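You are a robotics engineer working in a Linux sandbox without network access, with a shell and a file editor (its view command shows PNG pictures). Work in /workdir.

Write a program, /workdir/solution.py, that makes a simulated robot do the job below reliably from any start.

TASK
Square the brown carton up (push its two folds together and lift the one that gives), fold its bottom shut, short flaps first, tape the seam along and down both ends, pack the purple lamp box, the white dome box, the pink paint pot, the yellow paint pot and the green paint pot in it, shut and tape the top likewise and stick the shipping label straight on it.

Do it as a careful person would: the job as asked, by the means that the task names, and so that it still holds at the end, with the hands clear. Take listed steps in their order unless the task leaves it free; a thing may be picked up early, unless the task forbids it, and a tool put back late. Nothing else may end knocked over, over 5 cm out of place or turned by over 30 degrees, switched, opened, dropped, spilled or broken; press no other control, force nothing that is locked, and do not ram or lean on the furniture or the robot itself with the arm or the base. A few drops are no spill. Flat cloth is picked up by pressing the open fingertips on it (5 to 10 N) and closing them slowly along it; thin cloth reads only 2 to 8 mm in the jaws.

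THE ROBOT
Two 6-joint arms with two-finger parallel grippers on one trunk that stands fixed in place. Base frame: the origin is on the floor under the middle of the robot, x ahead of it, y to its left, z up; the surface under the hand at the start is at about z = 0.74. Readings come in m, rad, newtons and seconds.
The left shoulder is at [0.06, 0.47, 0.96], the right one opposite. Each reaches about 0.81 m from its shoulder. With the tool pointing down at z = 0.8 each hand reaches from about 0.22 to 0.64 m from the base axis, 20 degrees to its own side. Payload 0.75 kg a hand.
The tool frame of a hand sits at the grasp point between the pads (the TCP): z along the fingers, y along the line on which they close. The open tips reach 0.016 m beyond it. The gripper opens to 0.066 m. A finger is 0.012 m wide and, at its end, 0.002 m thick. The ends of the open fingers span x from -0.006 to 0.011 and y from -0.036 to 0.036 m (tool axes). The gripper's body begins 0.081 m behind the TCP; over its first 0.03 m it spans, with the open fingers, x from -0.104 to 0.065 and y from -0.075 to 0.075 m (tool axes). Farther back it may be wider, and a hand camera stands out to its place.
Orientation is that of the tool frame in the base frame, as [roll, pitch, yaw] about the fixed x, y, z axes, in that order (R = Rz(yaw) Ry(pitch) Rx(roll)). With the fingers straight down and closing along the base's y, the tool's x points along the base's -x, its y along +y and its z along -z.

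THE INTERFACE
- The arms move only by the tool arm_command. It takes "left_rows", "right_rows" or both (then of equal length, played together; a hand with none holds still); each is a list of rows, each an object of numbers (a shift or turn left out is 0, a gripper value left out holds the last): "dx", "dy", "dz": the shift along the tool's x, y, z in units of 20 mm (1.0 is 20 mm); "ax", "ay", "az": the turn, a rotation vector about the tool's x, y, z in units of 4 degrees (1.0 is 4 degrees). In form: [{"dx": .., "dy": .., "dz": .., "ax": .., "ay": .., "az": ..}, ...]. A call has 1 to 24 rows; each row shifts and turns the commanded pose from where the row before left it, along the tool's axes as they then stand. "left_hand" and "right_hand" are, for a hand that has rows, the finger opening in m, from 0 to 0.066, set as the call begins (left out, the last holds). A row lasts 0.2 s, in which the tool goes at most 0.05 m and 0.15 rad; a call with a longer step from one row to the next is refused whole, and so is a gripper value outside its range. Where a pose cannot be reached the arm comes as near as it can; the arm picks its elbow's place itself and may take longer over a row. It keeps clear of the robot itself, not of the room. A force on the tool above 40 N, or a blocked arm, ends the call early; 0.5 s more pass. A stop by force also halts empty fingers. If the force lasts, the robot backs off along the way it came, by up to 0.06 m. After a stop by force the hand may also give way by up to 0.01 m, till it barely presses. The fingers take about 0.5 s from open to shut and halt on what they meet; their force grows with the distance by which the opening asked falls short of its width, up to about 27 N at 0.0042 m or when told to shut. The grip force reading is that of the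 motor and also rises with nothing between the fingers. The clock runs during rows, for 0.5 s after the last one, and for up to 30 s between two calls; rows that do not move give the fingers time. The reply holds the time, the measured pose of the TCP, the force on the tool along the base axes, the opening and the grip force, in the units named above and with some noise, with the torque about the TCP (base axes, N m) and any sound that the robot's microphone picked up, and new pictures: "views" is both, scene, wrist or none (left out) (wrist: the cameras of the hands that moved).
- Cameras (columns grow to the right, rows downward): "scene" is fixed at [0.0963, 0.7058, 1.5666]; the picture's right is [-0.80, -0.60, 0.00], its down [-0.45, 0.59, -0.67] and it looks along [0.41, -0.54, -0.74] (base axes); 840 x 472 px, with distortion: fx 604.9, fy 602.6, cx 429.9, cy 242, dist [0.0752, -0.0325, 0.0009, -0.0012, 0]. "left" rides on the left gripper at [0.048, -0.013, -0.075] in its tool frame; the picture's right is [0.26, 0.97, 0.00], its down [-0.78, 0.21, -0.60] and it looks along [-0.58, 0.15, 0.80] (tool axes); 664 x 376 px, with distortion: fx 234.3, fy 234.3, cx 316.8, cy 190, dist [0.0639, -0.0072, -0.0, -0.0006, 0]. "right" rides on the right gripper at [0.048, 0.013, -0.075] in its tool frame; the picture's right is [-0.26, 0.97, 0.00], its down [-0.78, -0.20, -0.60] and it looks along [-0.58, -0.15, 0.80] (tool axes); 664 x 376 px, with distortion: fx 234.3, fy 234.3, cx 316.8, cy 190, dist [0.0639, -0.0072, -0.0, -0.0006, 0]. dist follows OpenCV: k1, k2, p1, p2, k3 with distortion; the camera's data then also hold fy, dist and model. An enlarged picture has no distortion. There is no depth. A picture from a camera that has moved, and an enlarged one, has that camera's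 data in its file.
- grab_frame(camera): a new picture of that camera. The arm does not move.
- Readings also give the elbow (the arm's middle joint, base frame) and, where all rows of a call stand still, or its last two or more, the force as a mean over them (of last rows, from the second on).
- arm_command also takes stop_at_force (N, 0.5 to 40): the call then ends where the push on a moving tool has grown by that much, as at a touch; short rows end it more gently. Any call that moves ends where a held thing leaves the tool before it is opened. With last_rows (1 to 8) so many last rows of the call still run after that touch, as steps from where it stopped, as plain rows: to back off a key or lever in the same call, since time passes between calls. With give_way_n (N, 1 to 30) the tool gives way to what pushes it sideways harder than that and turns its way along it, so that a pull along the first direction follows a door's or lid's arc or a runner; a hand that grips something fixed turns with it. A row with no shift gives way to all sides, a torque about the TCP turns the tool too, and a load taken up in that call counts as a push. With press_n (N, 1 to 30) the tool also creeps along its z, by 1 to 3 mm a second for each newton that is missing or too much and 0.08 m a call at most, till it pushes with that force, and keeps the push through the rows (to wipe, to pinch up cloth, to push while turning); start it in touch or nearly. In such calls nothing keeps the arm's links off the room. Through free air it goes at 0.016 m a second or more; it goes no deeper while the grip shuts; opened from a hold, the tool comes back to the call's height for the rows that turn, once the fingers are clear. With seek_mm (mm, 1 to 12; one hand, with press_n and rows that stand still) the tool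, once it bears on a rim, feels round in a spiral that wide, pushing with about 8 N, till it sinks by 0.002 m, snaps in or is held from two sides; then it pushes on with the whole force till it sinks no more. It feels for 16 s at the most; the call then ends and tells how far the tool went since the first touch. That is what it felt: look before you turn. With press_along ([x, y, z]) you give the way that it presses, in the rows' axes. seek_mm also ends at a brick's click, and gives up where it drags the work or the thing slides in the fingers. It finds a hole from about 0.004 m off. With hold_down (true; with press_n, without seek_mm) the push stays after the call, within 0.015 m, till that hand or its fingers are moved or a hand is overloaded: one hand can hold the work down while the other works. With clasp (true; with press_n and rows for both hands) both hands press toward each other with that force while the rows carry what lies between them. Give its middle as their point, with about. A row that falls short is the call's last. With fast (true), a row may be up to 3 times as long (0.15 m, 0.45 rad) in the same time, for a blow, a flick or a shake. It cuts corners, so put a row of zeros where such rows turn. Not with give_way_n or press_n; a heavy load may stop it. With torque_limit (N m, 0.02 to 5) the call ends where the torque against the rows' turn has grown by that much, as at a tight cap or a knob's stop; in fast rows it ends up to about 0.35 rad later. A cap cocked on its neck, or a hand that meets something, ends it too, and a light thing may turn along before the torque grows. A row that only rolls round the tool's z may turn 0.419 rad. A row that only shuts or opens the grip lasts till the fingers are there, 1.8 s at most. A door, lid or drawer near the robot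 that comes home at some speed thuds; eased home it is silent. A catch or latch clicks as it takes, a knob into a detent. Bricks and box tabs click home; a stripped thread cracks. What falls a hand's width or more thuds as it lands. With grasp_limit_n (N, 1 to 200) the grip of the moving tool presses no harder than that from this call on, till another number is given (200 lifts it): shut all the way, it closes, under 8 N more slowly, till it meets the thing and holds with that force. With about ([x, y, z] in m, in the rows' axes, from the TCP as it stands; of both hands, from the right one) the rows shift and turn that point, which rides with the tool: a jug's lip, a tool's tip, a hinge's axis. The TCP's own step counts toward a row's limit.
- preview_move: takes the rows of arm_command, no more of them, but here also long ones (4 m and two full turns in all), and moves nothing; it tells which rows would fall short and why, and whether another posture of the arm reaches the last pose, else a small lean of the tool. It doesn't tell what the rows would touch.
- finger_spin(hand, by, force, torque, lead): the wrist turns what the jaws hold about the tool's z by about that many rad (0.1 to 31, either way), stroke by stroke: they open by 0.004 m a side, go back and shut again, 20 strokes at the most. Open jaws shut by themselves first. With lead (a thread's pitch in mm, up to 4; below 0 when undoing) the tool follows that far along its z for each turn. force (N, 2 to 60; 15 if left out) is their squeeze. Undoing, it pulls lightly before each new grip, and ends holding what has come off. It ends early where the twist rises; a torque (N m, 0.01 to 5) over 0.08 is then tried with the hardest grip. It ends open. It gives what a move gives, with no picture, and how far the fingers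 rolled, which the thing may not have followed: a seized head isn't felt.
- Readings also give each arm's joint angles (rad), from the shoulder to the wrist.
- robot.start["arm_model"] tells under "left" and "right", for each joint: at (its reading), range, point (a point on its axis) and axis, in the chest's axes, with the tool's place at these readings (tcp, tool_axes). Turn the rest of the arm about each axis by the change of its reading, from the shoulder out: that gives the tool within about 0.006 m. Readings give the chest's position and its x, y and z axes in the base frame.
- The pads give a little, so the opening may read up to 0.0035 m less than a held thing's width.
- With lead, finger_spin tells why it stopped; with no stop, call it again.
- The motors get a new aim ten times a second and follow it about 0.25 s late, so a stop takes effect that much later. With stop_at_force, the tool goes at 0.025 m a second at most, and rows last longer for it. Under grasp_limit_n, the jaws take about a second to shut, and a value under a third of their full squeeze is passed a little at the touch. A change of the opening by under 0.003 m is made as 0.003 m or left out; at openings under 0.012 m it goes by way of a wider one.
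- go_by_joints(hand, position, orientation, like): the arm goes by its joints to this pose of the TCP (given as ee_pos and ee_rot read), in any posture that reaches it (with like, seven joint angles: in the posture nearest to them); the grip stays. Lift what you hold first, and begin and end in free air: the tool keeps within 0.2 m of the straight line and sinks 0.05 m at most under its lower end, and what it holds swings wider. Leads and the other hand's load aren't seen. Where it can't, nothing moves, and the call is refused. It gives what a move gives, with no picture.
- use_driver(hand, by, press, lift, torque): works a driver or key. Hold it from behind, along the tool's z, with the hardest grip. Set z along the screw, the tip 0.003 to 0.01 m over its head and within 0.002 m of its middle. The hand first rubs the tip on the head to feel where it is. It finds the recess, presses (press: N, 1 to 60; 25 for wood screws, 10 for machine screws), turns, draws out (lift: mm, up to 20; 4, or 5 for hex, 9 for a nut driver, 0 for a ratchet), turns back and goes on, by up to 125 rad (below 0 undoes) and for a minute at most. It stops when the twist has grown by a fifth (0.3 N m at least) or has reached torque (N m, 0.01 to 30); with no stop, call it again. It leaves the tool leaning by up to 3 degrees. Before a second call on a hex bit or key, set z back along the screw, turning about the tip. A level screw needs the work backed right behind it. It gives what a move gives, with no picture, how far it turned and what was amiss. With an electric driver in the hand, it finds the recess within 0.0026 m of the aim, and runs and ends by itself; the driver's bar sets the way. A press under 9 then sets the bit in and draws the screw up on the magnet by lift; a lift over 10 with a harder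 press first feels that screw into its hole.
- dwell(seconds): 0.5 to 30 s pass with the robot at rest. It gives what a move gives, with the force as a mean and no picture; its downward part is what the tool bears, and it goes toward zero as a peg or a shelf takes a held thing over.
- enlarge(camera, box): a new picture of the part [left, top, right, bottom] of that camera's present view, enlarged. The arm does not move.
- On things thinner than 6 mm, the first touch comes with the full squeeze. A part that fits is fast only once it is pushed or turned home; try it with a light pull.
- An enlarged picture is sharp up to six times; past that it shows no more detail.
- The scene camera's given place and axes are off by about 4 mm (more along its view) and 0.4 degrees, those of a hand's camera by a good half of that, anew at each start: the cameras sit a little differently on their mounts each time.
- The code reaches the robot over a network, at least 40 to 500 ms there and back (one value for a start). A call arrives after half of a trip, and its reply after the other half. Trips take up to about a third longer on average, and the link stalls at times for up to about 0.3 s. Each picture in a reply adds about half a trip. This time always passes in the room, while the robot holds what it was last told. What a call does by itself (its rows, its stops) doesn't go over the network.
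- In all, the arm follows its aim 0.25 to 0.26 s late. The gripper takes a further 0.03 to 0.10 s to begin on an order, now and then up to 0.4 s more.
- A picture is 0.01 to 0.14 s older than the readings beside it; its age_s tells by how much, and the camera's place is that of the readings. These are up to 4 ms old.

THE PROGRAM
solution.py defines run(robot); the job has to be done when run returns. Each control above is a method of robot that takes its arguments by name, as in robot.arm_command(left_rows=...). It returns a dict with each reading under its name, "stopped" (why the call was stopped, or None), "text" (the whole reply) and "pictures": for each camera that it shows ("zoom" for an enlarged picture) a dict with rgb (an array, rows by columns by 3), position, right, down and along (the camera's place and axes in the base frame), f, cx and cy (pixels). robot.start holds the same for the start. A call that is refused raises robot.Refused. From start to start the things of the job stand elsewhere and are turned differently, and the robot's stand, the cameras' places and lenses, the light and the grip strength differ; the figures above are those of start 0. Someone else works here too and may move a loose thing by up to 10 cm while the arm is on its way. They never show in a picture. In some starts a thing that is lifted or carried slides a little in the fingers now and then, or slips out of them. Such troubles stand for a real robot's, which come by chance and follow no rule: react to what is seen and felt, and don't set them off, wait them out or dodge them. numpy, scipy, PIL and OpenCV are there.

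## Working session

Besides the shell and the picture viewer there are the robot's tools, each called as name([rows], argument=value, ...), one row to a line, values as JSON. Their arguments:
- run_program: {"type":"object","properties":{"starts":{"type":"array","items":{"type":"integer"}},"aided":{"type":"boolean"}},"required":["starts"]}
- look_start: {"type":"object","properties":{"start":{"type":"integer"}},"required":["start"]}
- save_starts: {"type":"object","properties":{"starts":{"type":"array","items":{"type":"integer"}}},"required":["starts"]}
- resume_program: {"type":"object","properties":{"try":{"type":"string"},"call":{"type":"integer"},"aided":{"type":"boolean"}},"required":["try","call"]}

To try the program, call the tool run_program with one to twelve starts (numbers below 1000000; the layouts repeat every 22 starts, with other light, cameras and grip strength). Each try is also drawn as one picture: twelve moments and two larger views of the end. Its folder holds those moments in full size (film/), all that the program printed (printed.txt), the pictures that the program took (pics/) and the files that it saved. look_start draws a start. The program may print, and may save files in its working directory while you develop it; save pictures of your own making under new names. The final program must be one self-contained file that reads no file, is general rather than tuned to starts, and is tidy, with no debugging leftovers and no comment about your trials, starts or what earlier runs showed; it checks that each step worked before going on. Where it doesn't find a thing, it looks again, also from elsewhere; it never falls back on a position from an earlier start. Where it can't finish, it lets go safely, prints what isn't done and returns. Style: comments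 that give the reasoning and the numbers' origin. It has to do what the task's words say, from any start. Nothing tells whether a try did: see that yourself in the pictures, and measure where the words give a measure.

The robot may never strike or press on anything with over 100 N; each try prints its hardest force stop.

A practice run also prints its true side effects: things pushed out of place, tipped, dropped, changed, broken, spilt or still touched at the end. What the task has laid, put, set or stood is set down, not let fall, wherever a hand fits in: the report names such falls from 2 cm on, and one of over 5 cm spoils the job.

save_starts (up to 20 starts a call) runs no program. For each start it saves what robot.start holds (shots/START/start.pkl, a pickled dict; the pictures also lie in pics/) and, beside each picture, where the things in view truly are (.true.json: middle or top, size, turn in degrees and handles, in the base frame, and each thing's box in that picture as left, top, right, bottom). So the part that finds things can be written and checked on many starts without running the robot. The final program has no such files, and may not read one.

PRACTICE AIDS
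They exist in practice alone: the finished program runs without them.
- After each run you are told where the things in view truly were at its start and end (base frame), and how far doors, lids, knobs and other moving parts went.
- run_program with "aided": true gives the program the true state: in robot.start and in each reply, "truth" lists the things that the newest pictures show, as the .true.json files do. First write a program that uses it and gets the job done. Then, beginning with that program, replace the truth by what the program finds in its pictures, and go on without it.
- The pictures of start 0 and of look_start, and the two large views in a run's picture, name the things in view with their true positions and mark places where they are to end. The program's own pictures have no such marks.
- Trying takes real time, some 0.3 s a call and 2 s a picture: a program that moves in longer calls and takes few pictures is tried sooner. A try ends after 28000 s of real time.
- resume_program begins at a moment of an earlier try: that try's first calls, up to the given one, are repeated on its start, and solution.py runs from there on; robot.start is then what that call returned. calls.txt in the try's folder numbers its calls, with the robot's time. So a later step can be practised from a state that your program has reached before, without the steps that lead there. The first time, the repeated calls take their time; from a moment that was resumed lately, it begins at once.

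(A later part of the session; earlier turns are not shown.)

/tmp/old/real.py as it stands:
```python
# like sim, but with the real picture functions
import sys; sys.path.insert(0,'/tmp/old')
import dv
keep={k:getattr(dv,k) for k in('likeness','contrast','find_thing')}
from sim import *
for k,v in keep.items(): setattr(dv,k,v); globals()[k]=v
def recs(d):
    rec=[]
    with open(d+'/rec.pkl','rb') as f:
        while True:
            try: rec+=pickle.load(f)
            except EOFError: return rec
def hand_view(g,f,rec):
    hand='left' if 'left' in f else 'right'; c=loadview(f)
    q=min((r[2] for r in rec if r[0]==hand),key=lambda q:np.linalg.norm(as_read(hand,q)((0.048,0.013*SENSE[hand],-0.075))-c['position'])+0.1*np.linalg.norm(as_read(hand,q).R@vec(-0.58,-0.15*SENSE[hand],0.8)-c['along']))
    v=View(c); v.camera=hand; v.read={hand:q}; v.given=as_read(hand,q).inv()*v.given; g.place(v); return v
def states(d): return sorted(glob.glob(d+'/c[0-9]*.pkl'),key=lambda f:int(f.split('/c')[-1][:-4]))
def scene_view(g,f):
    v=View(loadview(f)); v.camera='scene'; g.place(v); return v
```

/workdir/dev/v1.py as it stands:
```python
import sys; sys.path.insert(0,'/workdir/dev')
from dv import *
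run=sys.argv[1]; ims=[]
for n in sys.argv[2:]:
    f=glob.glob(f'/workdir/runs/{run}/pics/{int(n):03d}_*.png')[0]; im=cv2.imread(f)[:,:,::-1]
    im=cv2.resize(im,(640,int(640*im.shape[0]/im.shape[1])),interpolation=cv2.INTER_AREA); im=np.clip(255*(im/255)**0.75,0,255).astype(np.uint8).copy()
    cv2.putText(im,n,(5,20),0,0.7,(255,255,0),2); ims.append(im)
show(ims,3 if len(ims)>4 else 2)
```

View /workdir/v/m1.png

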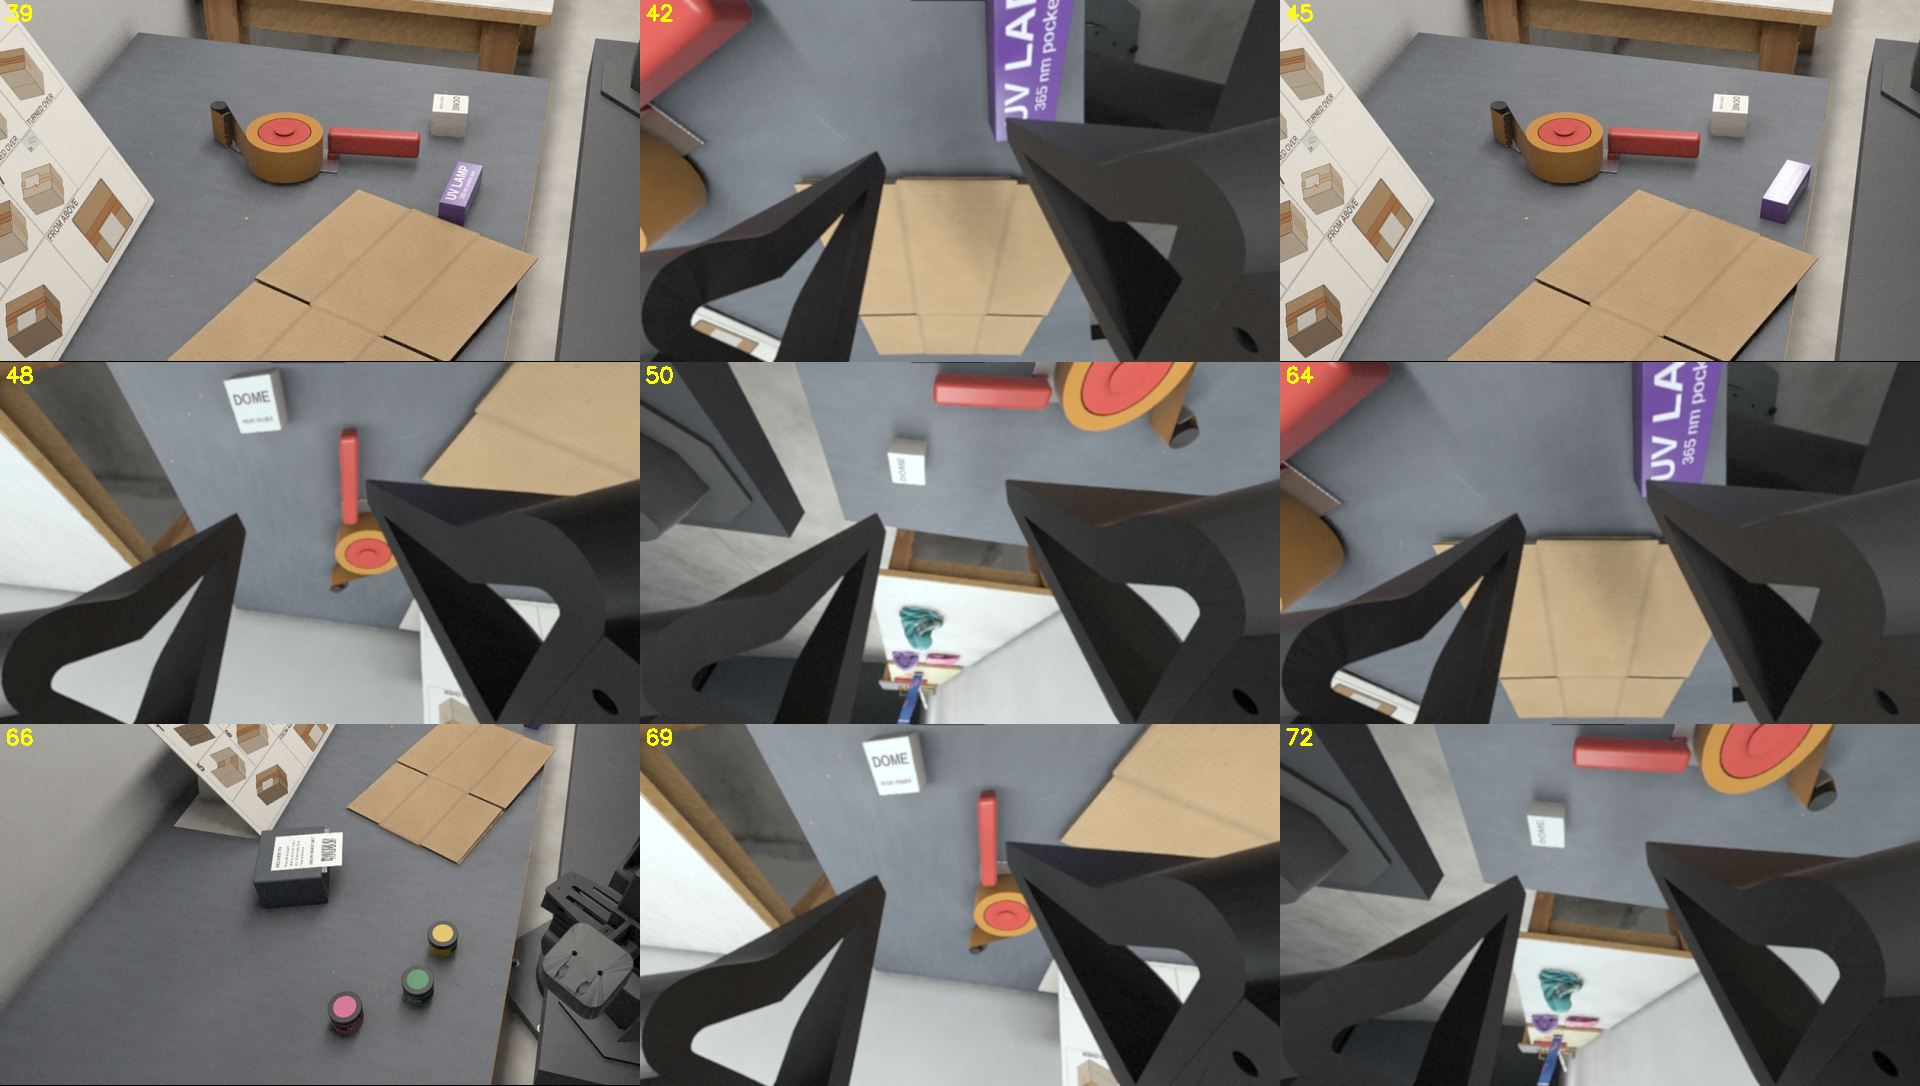

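```bash
cd /workdir; cat src/h_carry.py
```

```text
# ------------------------------------------------------- moving the goods

WORK_SPACE = [block((200, 640), (-220, 250), (740, 800))]
# For each of the goods its place on the carton's floor and where it comes down (mm, along and across
# the seam), and its turn. They keep to the middle, since the short flaps swing far down while they are creased.
SLOTS = {"lamp": ((-35, -32), (-31, -20), 90), "dome": ((19, -59), (25, -47), 0), "pink": ((-23, 62), (-23, 53), 0),
         "yellow": ((15, -9), (22, 1), 0), "green": ((23, 38), (31, 46), 0)}
FLOOR = 2 * BOARD - 2 * DECK      # the inside of the bottom, from the deck
WIDTHS = {"gun": 0.023, **{name: SIZES[name][1] / 1000 for name in ITEMS}}
GRIP_DEPTH = 0.013                # the fingertips go this far below a thing's top; higher up the fingers are thick
OVER_GOODS = 0.05                 # a thing held this high passes over the tallest of the others, 40 mm


def room_round(name, poses, others):
    """How near a thing would come to a shape, at each of these poses."""
    parts = Shape.of(PARTS[name])
    return Shape(poses[:, None](parts.p), poses.R[:, None] @ parts.R, parts.half).gaps(others, 0.06)


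class Carrying(Cell):

    def plan_carry(self, name, goals, price, way_down, leans):
        """The best hand, opening and grip to move a thing to one of these poses, and the tracks at both ends.

        way_down, if any, is the point toward which it enters the carton and the one at which it comes down, to slide on from there."""
        width, height = np.array(SIZES[name][1:]) / 1000
        spins = Pose(R=turn(Z, np.arange(0, 360, SYMMETRY[name])))
        which, spin = grid(np.arange(len(goals.p)), np.arange(len(spins.p)))
        picks, places, found = self.things[name] * spins, goals[which] * spins[spin], []
        entry, aside = (0, 0) if way_down is None else way_down[:, None] - places.p
        descent = aside + Z * self.headroom(), entry + Z * OVER_GOODS, aside + Z * OVER_GOODS, aside, 0
        for hand in HANDS:
            arm, others = self.arms[hand], self.obstacles(hand, [name, "contents"], other_arm=False)
            fingers, body = (self.gaps(hand, others, width + 0.006, tips=tips) for tips in (0, len(FINGER)))
            # What is packed already just slides aside, so the fingers may brush it.
            goods = self.gaps(hand, self.room + self.contents(), width + 0.006)
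            for lean, play in zip(*grid(leans, [0.02, 0.01])):
                # Leaning fingers reach a little past the middle, so that their pads bear on a round thing too.
                R, opening = turn(Y, lean) @ DOWN, min(width + play, OPEN)
                grip = tip_at(vec(0.005 * R[0, 2], 0, height / 2 - GRIP_DEPTH), R)
                take, put, empty = picks * grip, places * grip, self.gaps(hand, others, opening, tips=1)
                try:
                    _, pick, one = best_track(arm, stack([take.shifted(Z * 0.06), take]), lambda q, k: crowding(empty(q), 0.001, 0.012),
                                              2 * np.abs(take.R[:, 2, 1]))
                    _, place, two = best_track(arm, stack([put.shifted(shift) for shift in descent]),
                                               lambda q, k: crowding(fingers(q), -0.005, 0.004) / 3 + crowding(body(q), 0.002, 0.016)
                                               + crowding(goods(q), -0.014, 0.004), np.asarray(price)[which], near=pick[1])
                    found.append((one + two + (lean / 30) ** 2 - 200 * play, hand, opening, grip, pick, place))
                    log("  carry", name, hand, lean, round(one, 2), round(two, 2))
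                except Trouble:
                    pass
        if not found:
            raise NoRoom(f"neither hand can move the {name}")
        return min(found, key=lambda f: f[0])[1:]

    def headroom(self):
        return 0.14 if self.carton.stands else 0.06

    def has(self, hand, name):
        """Whether the jaws stand at this thing's width. The pads give by up to 3.5 mm, and the gun may lever them apart."""
        return -0.006 < self.opening(hand) - WIDTHS[name] < (0.016 if name == "gun" else 0.004)

    def holds(self, hand, name):
        if not self.has(hand, name):
            raise Trouble(f"the {name} is not in the {hand} hand as it should be")

    def pick_up(self, hand, name, opening, grip, track):
        arm = self.arms[hand]
        self.go(hand, track[0], opening)
        take = self.see_thing(name, hand) * forward(hand, track[1])
        self.move(**{hand: take}, speed=0.08)
        self.settle(hand)
        self.grip(hand, 0.0)
        self.held(hand, name, "gripped")
        self.holds(hand, name)
        if not tipped(self.things[name]):
            self.see_thing(name, hand, in_jaws=True)
        self.taken = self.things.pop(name), arm.solve(take.shifted(Z * 0.06)), arm.q
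        arm.carried, arm.load, arm.weight = name, placed(grip.inv(), PARTS[name]), (0.6, TIP)
        self.move(**{hand: take.shifted(Z * 0.06)}, speed=0.1)
        self.held(hand, name, "lifted")
        self.holds(hand, name)

    def set_down(self, hand, place, above, on, entry=0.0, aside=0.0):
        """Bring what the hand carries to its place. It sinks toward `entry`, comes down at `aside`, both shifts from there, and slides in."""
        arm, goal = self.arms[hand], forward(hand, on)
        name = arm.carried
        self.go(hand, above)
        self.held(hand, name, "over")
        self.holds(hand, name)
        level = goal.shifted(Z * OVER_GOODS)
        self.move(**{hand: [level.shifted(entry), level.shifted(aside)]}, speed=0.1)
        self.settle(hand)
        self.move(**{hand: [goal.shifted(aside + Z * 0.007), goal.shifted(Z * 0.004), goal]}, speed=0.04)
        # The joints' friction leaves the hand a little short.
        self.move(**{hand: goal.shifted(np.clip(goal.p - self.at(hand).p, -0.005, 0.005))}, speed=0.03)
        self.held(hand, name, "placed")
        log("placed high", name, round((self.at(hand).p[2] - goal.p[2]) * 1000, 1))
        self.holds(hand, name)
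        # Fingers that rest on a neighbour keep a thing up to 15 mm high; on top of one, it is 30 mm or more.
        if self.at(hand).p[2] - goal.p[2] > 0.018:
            self.move(**{hand: [level.shifted(aside), forward(hand, above)]}, speed=0.08)
            raise Trouble(f"the {name} came down on something")
        self.things[name] = place
        arm.unload()
        self.grip(hand, WIDTHS[name] + 0.007)
        self.move(**{hand: [level, forward(hand, above)]}, speed=0.1)

    def carry(self, name, goals, price, leans, way_down=None):
        """Move a thing to the best of these poses. Tells which hand did it."""
        hand, opening, grip, pick, place = self.plan_carry(name, goals, price, way_down, leans)
        self.park(OTHER[hand])
        self.pick_up(hand, name, opening, grip, pick)
        shifts = [(forward(hand, q).p - forward(hand, place[-1]).p) * [1, 1, 0] for q in place[1:3]]
        self.set_down(hand, forward(hand, place[-1]) * grip.inv(), place[0], place[-1], *shifts)
        return hand

    def clear(self, space):
        """Set aside those of the goods that stand in this space, and stand up any that lie on their side."""
        space = Shape.of([slab for slab in space if slab.corners()[:, 2].min() < TABLE + 0.06])
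        for name in sorted(set(ITEMS) - set(self.packed), key=lambda name: -abs(self.things[name].p[1])):
            here = self.things[name]
            if room_round(name, here[None], space)[0] > 0.012 and not tipped(here):
                continue
            x, y, yaw = grid(np.arange(self.edge + 0.03, 0.62, 0.015), np.arange(0.2, 0.56, 0.015) * np.sign(here.p[1]),
                             np.arange(0, SYMMETRY[name], 30))
            spots = Pose(np.c_[x, y, 0 * x + TABLE + HEIGHTS[name]], turn(Z, yaw))
            half = np.abs(spots.R[:, 0]) @ SIZES[name] / 2000
            others = Shape.of(self.obstacles("left", (name, "carton"), other_arm=False)[1:])
            price = (crowding(room_round(name, spots, space), 0.015, 0.03) + crowding(room_round(name, spots, others), 0.015, 0.055) / 3
                     + 4 * np.linalg.norm(spots.p - here.p, axis=1) + crowding(x - half - self.edge, 0, 0.03) / 6)
            best = np.argsort(price)[:40:4]
            log("clear", name, here.p, spots.p[best[0]], price[best[0]])
            # A pot that lies is taken with the fingers leaning one way and set down with them leaning the other.
            # For that its lid has to face the robot; if it does not, the pot is turned round first.
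            if tipped(here) and here.R[0, 2] > -0.3:
                self.carry(name, Pose(spots.p[best] + Z * 0.003, turn(Y, [-90] * len(best))), price[best], (-90, -75, 75, 90))
            self.carry(name, spots[best], price[best], np.outer([-1, 1], [30, 45, 60]).ravel() if tipped(here) else (-20, 0, 20))

    def pack(self, name):
        if name in self.packed:       # it slipped out of the hand over the carton
            return
        (*places, yaw), deck = SLOTS[name], self.carton.deck
        slot, way_down = np.c_[np.array(places) / 1000, [FLOOR + HEIGHTS[name]] * 2]
        # What is packed already may have come to lie in the way down, which is then shifted clear of it.
        shifts = np.stack(grid(np.arange(-6, 7) * 0.002, np.arange(-3, 4) * 0.002, [0]), -1)
        others = Shape.of(self.contents() + [slab for slab in self.carton.slabs() if slab.name[1] == 0])
        gaps = np.minimum(room_round(name, deck * Pose(way_down + shifts, turn(Z, yaw)), others), 0.007 + 0.003 * self.tries)
        way_down = way_down + shifts[np.argmax(gaps - 0.3 * np.linalg.norm(shifts, axis=1))]
        log("way down", name, way_down)
        # If the hand cannot get as far as the slot, the thing stays nearer to where it comes down.
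        goals = deck * Pose(np.linspace(slot, way_down, 3), turn(Z, yaw))
        # A short flap may lean in by 10 mm unseen, so the fingers' long rail passes the flaps' edges near the middle.
        entry = np.r_[np.clip(way_down[0], -0.012 - self.leeway, 0.012 + self.leeway), way_down[1:]]
        hand = self.carry(name, goals, (0, 3, 6), range(-45, 46, 5), deck(np.array([entry, way_down])))
        self.packed[name] = deck.inv() * self.things.pop(name)
        self.see_goods(hand)

    def see_goods(self, hand):
        """Look straight down into the carton, past the open fingers, and measure what is in it."""
        deck = self.carton.deck
        height, roll = grid([0.2, 0.23], np.arange(0, 360, 15))
        poses = deck * Pose(np.outer(height, Z), turn(Z, roll) @ DOWN @ turn(Y, 14)) * Pose(-CAMERA)
        gaps = self.gaps(hand, self.obstacles(hand), OPEN)
        self.go(hand, best_track(self.arms[hand], poses[:, None], lambda q, k: crowding(gaps(q)), near=self.arms[hand].q)[1][0], OPEN)
        view = self.look(hand)
        for name, pose in self.packed.items():
            seen = find_thing(name, [view], deck * pose)
            if seen and seen.gap(deck * pose)[0] < 0.03:
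                self.packed[name] = deck.inv() * seen
            self.saw_packed(name, seen)

    def outer_edge(self, name):
        """How far from the middle a packed thing reaches along the seam."""
        pose, size = self.packed[name], np.array(SIZES[name]) / 1000
        return abs(pose.p[0]) + (size[0] if name in POTS else np.abs(pose.R[0]) @ size) / 2

    def jut(self, name):
        """How far a packed thing stands in the arc that a short flap's edge sweeps. It may stand on a bottom flap."""
        drop = HALF_SHORT_WALL - DECK - FLOOR - BOARD - SIZES[name][2] / 1000
        return self.outer_edge(name) - LONG / 2 + np.sqrt(FLAP ** 2 - drop ** 2)

    def tuck(self, name):
        """Rake a packed thing toward the middle with the shut fingers."""
        (x, y, _), deck, way = self.packed[name].p, self.carton.deck, self.jut(name) + 0.003
        out, rim = np.sign(x) * deck.R[:, 0], deck((np.sign(x) * self.outer_edge(name), y, FLOOR + SIZES[name][2] / 1000))
        R, tips = deck.R @ leanings(50, 5), np.concatenate([block(x, (-thick, thick), z).corners() for x, thick, z in FINGER[:3]])
        tips = (tips - TIP) @ np.swapaxes(R, 1, 2) - Z * GRIP_DEPTH
        touch = tip_at(rim - Z * GRIP_DEPTH - np.outer(np.where(tips[..., 2] < 0.002, tips @ out, 0).min(1), out), R)
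        # As in packing, the hand passes the short flap's edge nearer the middle and only then moves out.
        inner = self.leeway - 0.006
        steps = stack([touch.shifted(out * off + Z * up) for off, up in ((inner, 0.1), (inner, 0.028), (0.009, 0.028), (0.009, 0), (-way, 0))])
        found = []
        for hand in HANDS:
            gaps = self.gaps(hand, self.room + self.carton.slabs(), 0.0)
            with suppress(Trouble):
                _, track, cost = best_track(self.arms[hand], steps, lambda q, k: crowding(gaps(q), 0.0, 0.012), 10 * (1 + R[:, 2, 2]))
                found.append((cost, track, hand))
        if not found:
            raise NoRoom(f"the {name} cannot be reached in the carton")
        _, track, hand = min(found, key=lambda f: f[0])
        log("tuck", name, way, hand, _)
        poses = [forward(hand, q) for q in track]
        self.park(OTHER[hand])
        self.go(hand, track[0], 0.0)
        for leg, speed in (poses[1:3], 0.1), (poses[3], 0.04), (poses[4], 0.02):
            self.move(**{hand: leg}, speed=speed)
            self.settle(hand)
        self.move(**{hand: [poses[4].shifted(out * 0.005), poses[2], poses[0]]}, speed=0.08)
        self.packed[name] = self.packed[name].shifted(-np.sign(x) * way * X)

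    def make_way(self):
        """See that the goods leave the short flaps room, by a little more than a measurement errs."""
        for _ in range(5):
            self.see_goods("left")
            name = max(self.packed, key=self.jut)
            if self.jut(name) < 0.001 * self.tries - 0.0015:
                return
            self.tuck(name)
            self.look_round()
```

```bash
cd /workdir; for s in 112 113 115 116 108; do echo == $s; grep -n -i "stop" runs/105_start$s/calls.txt | head -5; done; echo; grep -n -i stop runs/104_start101/calls.txt | head; head -3 runs/105_start112/calls.txt; for s in 112 113; do ls runs/105_start$s/pics | grep png | sed 's/.png//; s/_zoom/z/; s/_left/L/; s/_right/R/; s/_scene/S/' | tr '\n' ' '; echo; done; cat dev/real.py | head -60
```

```text
== 112
== 113
== 115
== 116
== 108

1 1.1 s go_by_joints
2 2.0 s go_by_joints
3 5.1 s arm_command
000L 000R 000S 005S 006z 007z 008z 009L 010L 012L 013L 015L 016L 018L 019L 022R 024R 025R 027R 028R 030R 031R 034z 036z 037z 040R 043R 056L 063L 075z 079z 082z 088z 116z 117z 118z 119z 123z 133z 134z 135z 140z 156z 157z 158z 159z 160z 161z 168z 178z 179z 180z 183z 189R 191R 202R 237R 247R 251z 252z 253z 254z 262z 284z 285z 286z 291z 299z 300z 301z 306z 313z 314z 315z 316z 318z 319z 321R 325z 326z 327z 329R 333z 334z 335z 337R 342R 353R 355z 356z 357z 359R 363R 378R 380z 381z 382z 384L 387L 403L 405z 406z 407z 409L 413L 423L 425z 426z 427z 429L 432L 446L 449z 450z 451z 454L 472z 473z 474z 477L 502z 503z 504z 507L 510z 511z 512z 518z 527z 528z 529z 530z 531z 532z 539z 546z 547z 548z 550z 556R 559R 567R 598R 606R 610z 611z 612z 613z 617L 629z 630z 631z 635L 646z 669z 
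000L 000R 000S 004S 005z 006z 007z 008L 009L 011L 012L 014L 015L 017L 018L 021R 022R 024R 025R 027R 028R 030R 031R 034z 036z 037z 040R 044R 061L 064L 079L 082L 100z 103z 106z 111z 135z 136z 137z 138z 143z 153z 154z 155z 162z 178z 179z 180z 181z 182z 183z 188z 196z 197z 198z 200z 207R 209R 219R 259R 268R 273z 274z 275z 276z 286z 313z 314z 315z 318z 326z 327z 328z 332z 340z 341z 342z 343z 344z 345z 348R 354R 366R 369z 370z 371z 374R 380R 392R 394z 395z 396z 401L 406L 420L 423z 424z 425z 428L 431L 444L 447z 448z 449z 453L 463z 464z 465z 467L 473L 482L 485L 504L 506z 507z 508z 511L 528z 529z 530z 533L 558z 559z 560z 563L 566z 567z 568z 574z 583z 584z 585z 586z 587z 588z 598z 607z 608z 609z 611z 618R 620R 629R 663R 674R 678z 679z 680z 681z 685L 699z 724z 
# like sim, but with the real picture functions
import sys; sys.path.insert(0,'/workdir/dev')
import dv
keep={k:getattr(dv,k) for k in('likeness','contrast','find_thing')}
from sim import *
for k,v in keep.items(): setattr(dv,k,v); globals()[k]=v
def recs(d):
    rec=[]
    with open(d+'/rec.pkl','rb') as f:
        while True:
            try: rec+=pickle.load(f)
            except EOFError: return rec
def hand_view(g,f,rec):
    hand='left' if 'left' in f else 'right'; c=loadview(f)
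    q=min((r[2] for r in rec if r[0]==hand),key=lambda q:np.linalg.norm(as_read(hand,q)((0.048,0.013*SENSE[hand],-0.075))-c['position'])+0.1*np.linalg.norm(as_read(hand,q).R@vec(-0.58,-0.15*SENSE[hand],0.8)-c['along']))
    v=View(c); v.camera=hand; v.read={hand:q}; v.given=as_read(hand,q).inv()*v.given; g.place(v); return v
def states(d): return sorted(glob.glob(d+'/c[0-9]*.pkl'),key=lambda f:int(f.split('/c')[-1][:-4]))
def scene_view(g,f):
    v=View(loadview(f)); v.camera='scene'; g.place(v); return v
```

View /workdir/runs/105_start112/film.png

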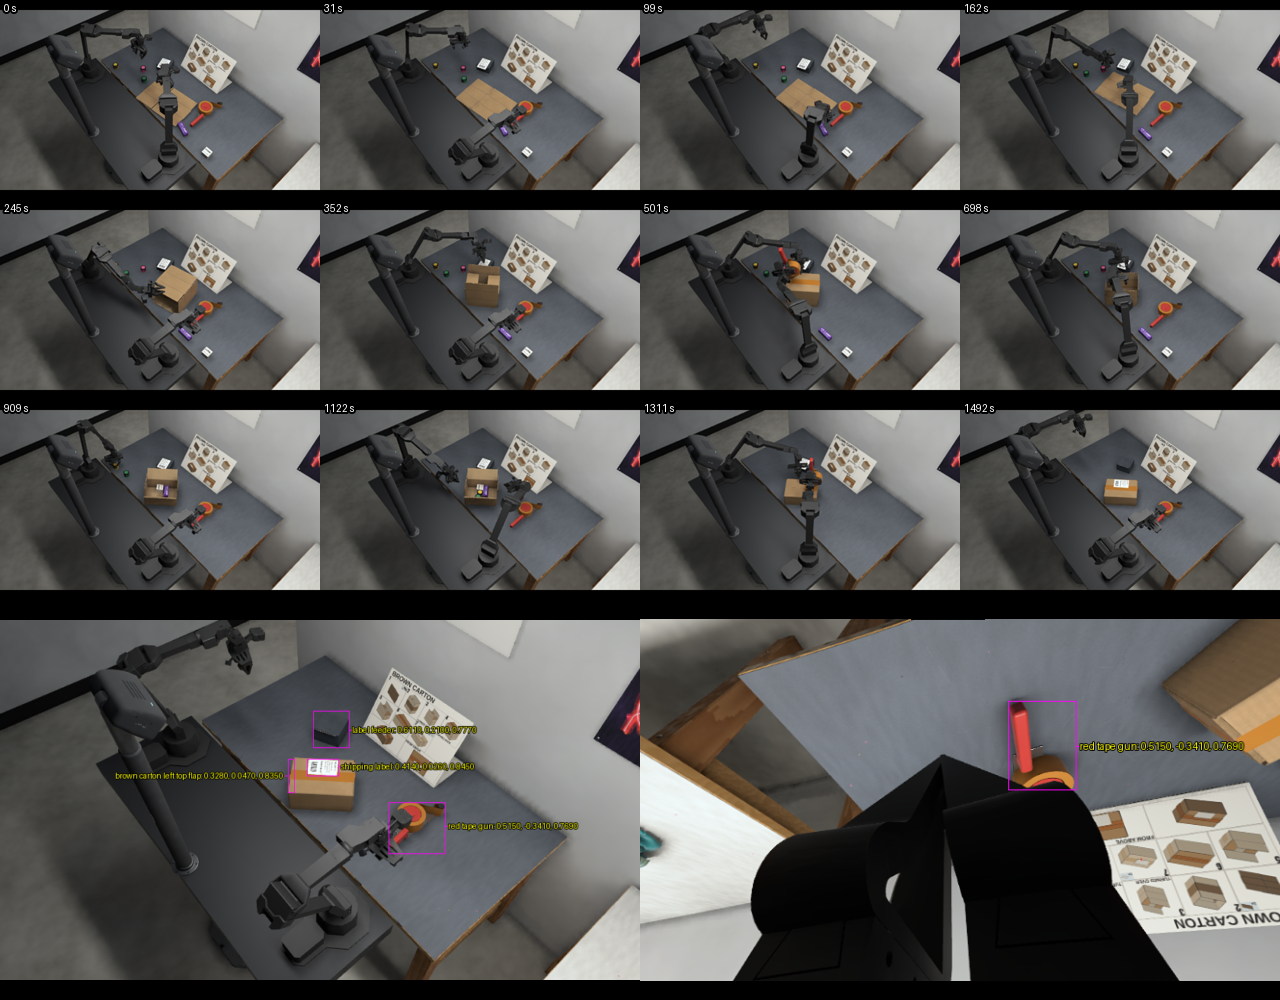

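```bash
cd /workdir; python dev/v1.py 105_start112 612 617 630 635; cp v/m1.png v/m2.png; python dev/v1.py 105_start113 448 453 464 467 473 482; sed -n '555,585p' runs/105_start112/calls.txt | tr '\n' ';'; sed -n 420,520p solution.py
```

```text
555 1391.2 s enlarge;556 1391.9 s enlarge;557 1392.2 s enlarge;558 1396.5 s arm_command;559 1398.0 s go_by_joints;560 1399.8 s arm_command;561 1400.0 s grab_frame;562 1402.3 s arm_command;563 1403.4 s arm_command;564 1405.3 s arm_command;565 1407.0 s arm_command;566 1407.9 s go_by_joints;567 1408.7 s go_by_joints;568 1411.0 s arm_command;569 1413.1 s arm_command;570 1414.8 s arm_command;571 1416.2 s go_by_joints;572 1419.1 s arm_command;573 1419.3 s enlarge;574 1420.0 s enlarge;575 1420.2 s enlarge;576 1424.7 s arm_command;577 1426.2 s go_by_joints;578 1428.0 s arm_command;579 1428.2 s grab_frame;580 1430.5 s arm_command;581 1431.5 s arm_command;582 1433.2 s arm_command;583 1434.7 s arm_command;584 1436.3 s arm_command;585 1438.8 s arm_command;            self.after_stop(reply)
        return reply

    def after_stop(self, reply):
        """A stop leaves both hands commanded to wherever they are, also one that was only pressing on something."""
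        for hand, arm in self.arms.items():
            arm.q, arm.trim = self.joints(hand), np.zeros(6)
            self.jump(hand, arm.q)
        raise Trouble(f"a move was stopped ({reply['stopped'] or 'out of reach'})")

    def travel(self, hand, way, **options):
        """Go through postures by the joints. Rows cannot pass a straight wrist, so go_by_joints does that part."""
        arm = self.arms[hand]
        for q in way:
            if arm.bend(arm.q) * arm.bend(q) > 0:
                self.move(**{hand: q}, **options)
            else:
                self.jump(hand, q)

    def move(self, left=None, right=None, speed=0.15, spin=35, hold=0, widths=None, by_joints=False, **options):
        """Take the hands through poses, in step with each other, easing in and out.

        speed is in m/s and spin in degrees/s. Between poses the tool goes straight, or with
        by_joints the joints do; then joint angles may be given in place of poses."""
        ways = {hand: way if isinstance(way, list) else [way]
                for hand, way in zip(HANDS, (left, right)) if way is not None}
        legs = max([len(way) for way in ways.values()], default=1)
        for hand in widths or {}:
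            ways.setdefault(hand, [self.arms[hand].q])
        fine = {hand: self.trace(hand, way + way[-1:] * (legs - len(way)), by_joints) for hand, way in ways.items()}
        # The time for each fine step is set by whichever hand, or joint, needs longest for it.
        steps = np.full(len(next(iter(fine.values()))) - 1, 1e-6)
        for hand, track in fine.items():
            poses = [forward(hand, q) for q in track]
            gaps = np.array([a.gap(b) for a, b in zip(poses, poses[1:])])
            swing = np.degrees(np.abs(np.diff(track, axis=0)).max(1))
            steps = np.max([steps, gaps[:, 0] / speed, gaps[:, 1] / spin, swing / (1.5 * spin)], axis=0)
        clock = np.r_[0, np.cumsum(steps)]
        # An abrupt start or stop makes the soft joints overshoot, and a load slip. The arms stop after each call.
        ramp = 1 + int(max(self.arms[hand].weight[0] for hand in ways))
        calls = int(np.ceil(clock[-1] / 0.2 / (22 - ramp)))
        rising = np.arange(1, np.ceil(clock[-1] / 0.2 / calls) + ramp + 1) / (ramp + 1)
        pace = np.minimum(1, np.minimum(rising, rising[::-1]))
        for k in range(calls):
            last = k == calls - 1
            times = (k + np.r_[np.cumsum(pace) / pace.sum(), np.ones(hold * last)]) / calls * clock[-1]
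            reply = self.play({hand: np.array([np.interp(times, clock, joint) for joint in track.T]).T for hand, track in fine.items()},
                              widths, **(options if last else {}))
        return reply

    def trace(self, hand, way, by_joints, pieces=16):
        """Joint angles in fine steps along a way, from the present aim on."""
        arm = self.arms[hand]
        track = [arm.q]
        for goal in way:
            begin = track[-1]
            shares = np.arange(1, pieces + 1) / pieces
            if by_joints or not isinstance(goal, Pose):
                end = arm.solve(goal, begin) if isinstance(goal, Pose) else goal
                track += [begin + (end - begin) * t for t in shares]
                continue
            for t in shares:
                track.append(arm.solve(forward(hand, begin).toward(goal, t), track[-1]))
                if np.abs(track[-1] - track[-2]).max() > 1.2:
                    raise Trouble(f"the {hand} wrist would have to flip on its way")
        return np.array(track)

    def grip(self, hand, width, **options):
        self.play({hand: [self.arms[hand].q] * 3}, {hand: width}, **options)
        return self.opening(hand)

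    def look(self, camera, around=None):
        """A new picture; with points `around`, the scene camera's is enlarged to just hold them."""
        if around is None:
            return self.view(camera, self.call("grab_frame", camera=camera)["pictures"][camera])
        uv = self.scene.project(around, self.scene.given * self.scene_fix)
        box = np.r_[np.maximum(uv.min(0), 0), np.minimum(uv.max(0), self.scene.size - 1)]
        return self.view(camera, self.call("enlarge", camera=camera, box=[int(v) for v in box])["pictures"]["zoom"])

    def view(self, camera, picture):
        """A picture just taken, with the true place of its camera and the arms as they stand in it."""
        view = View(picture)
        view.camera, view.read = camera, {hand: self.read_joints(hand) for hand in HANDS}
        view.opening = {hand: self.opening(hand) for hand in HANDS}
        if camera != "scene":
            view.given = as_read(camera, view.read[camera]).inv() * view.given
        self.place(view)
        return view

    def place(self, view):
        arm = self.arms.get(view.camera)
        view.pose = forward(arm.hand, view.read[arm.hand] + arm.offset) * view.given * arm.mount if arm else view.given * self.scene_fix


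# ------------------------------------------------------- the carton's shape
# Measured on enlarged pictures of the flat carton. Its frame sits in the middle of the inner face
# of the "front" wall, the long one that lies on the table at first: x runs along that wall to the
# left, y across the tube to the "back" wall, z from the bottom flaps to the top flaps.

LONG, WIDE, BOARD = 0.24, 0.17, 0.004
HALF_LONG_WALL, HALF_SHORT_WALL, FLAP, SLOT = 0.051, 0.047, 0.085, 0.003
```

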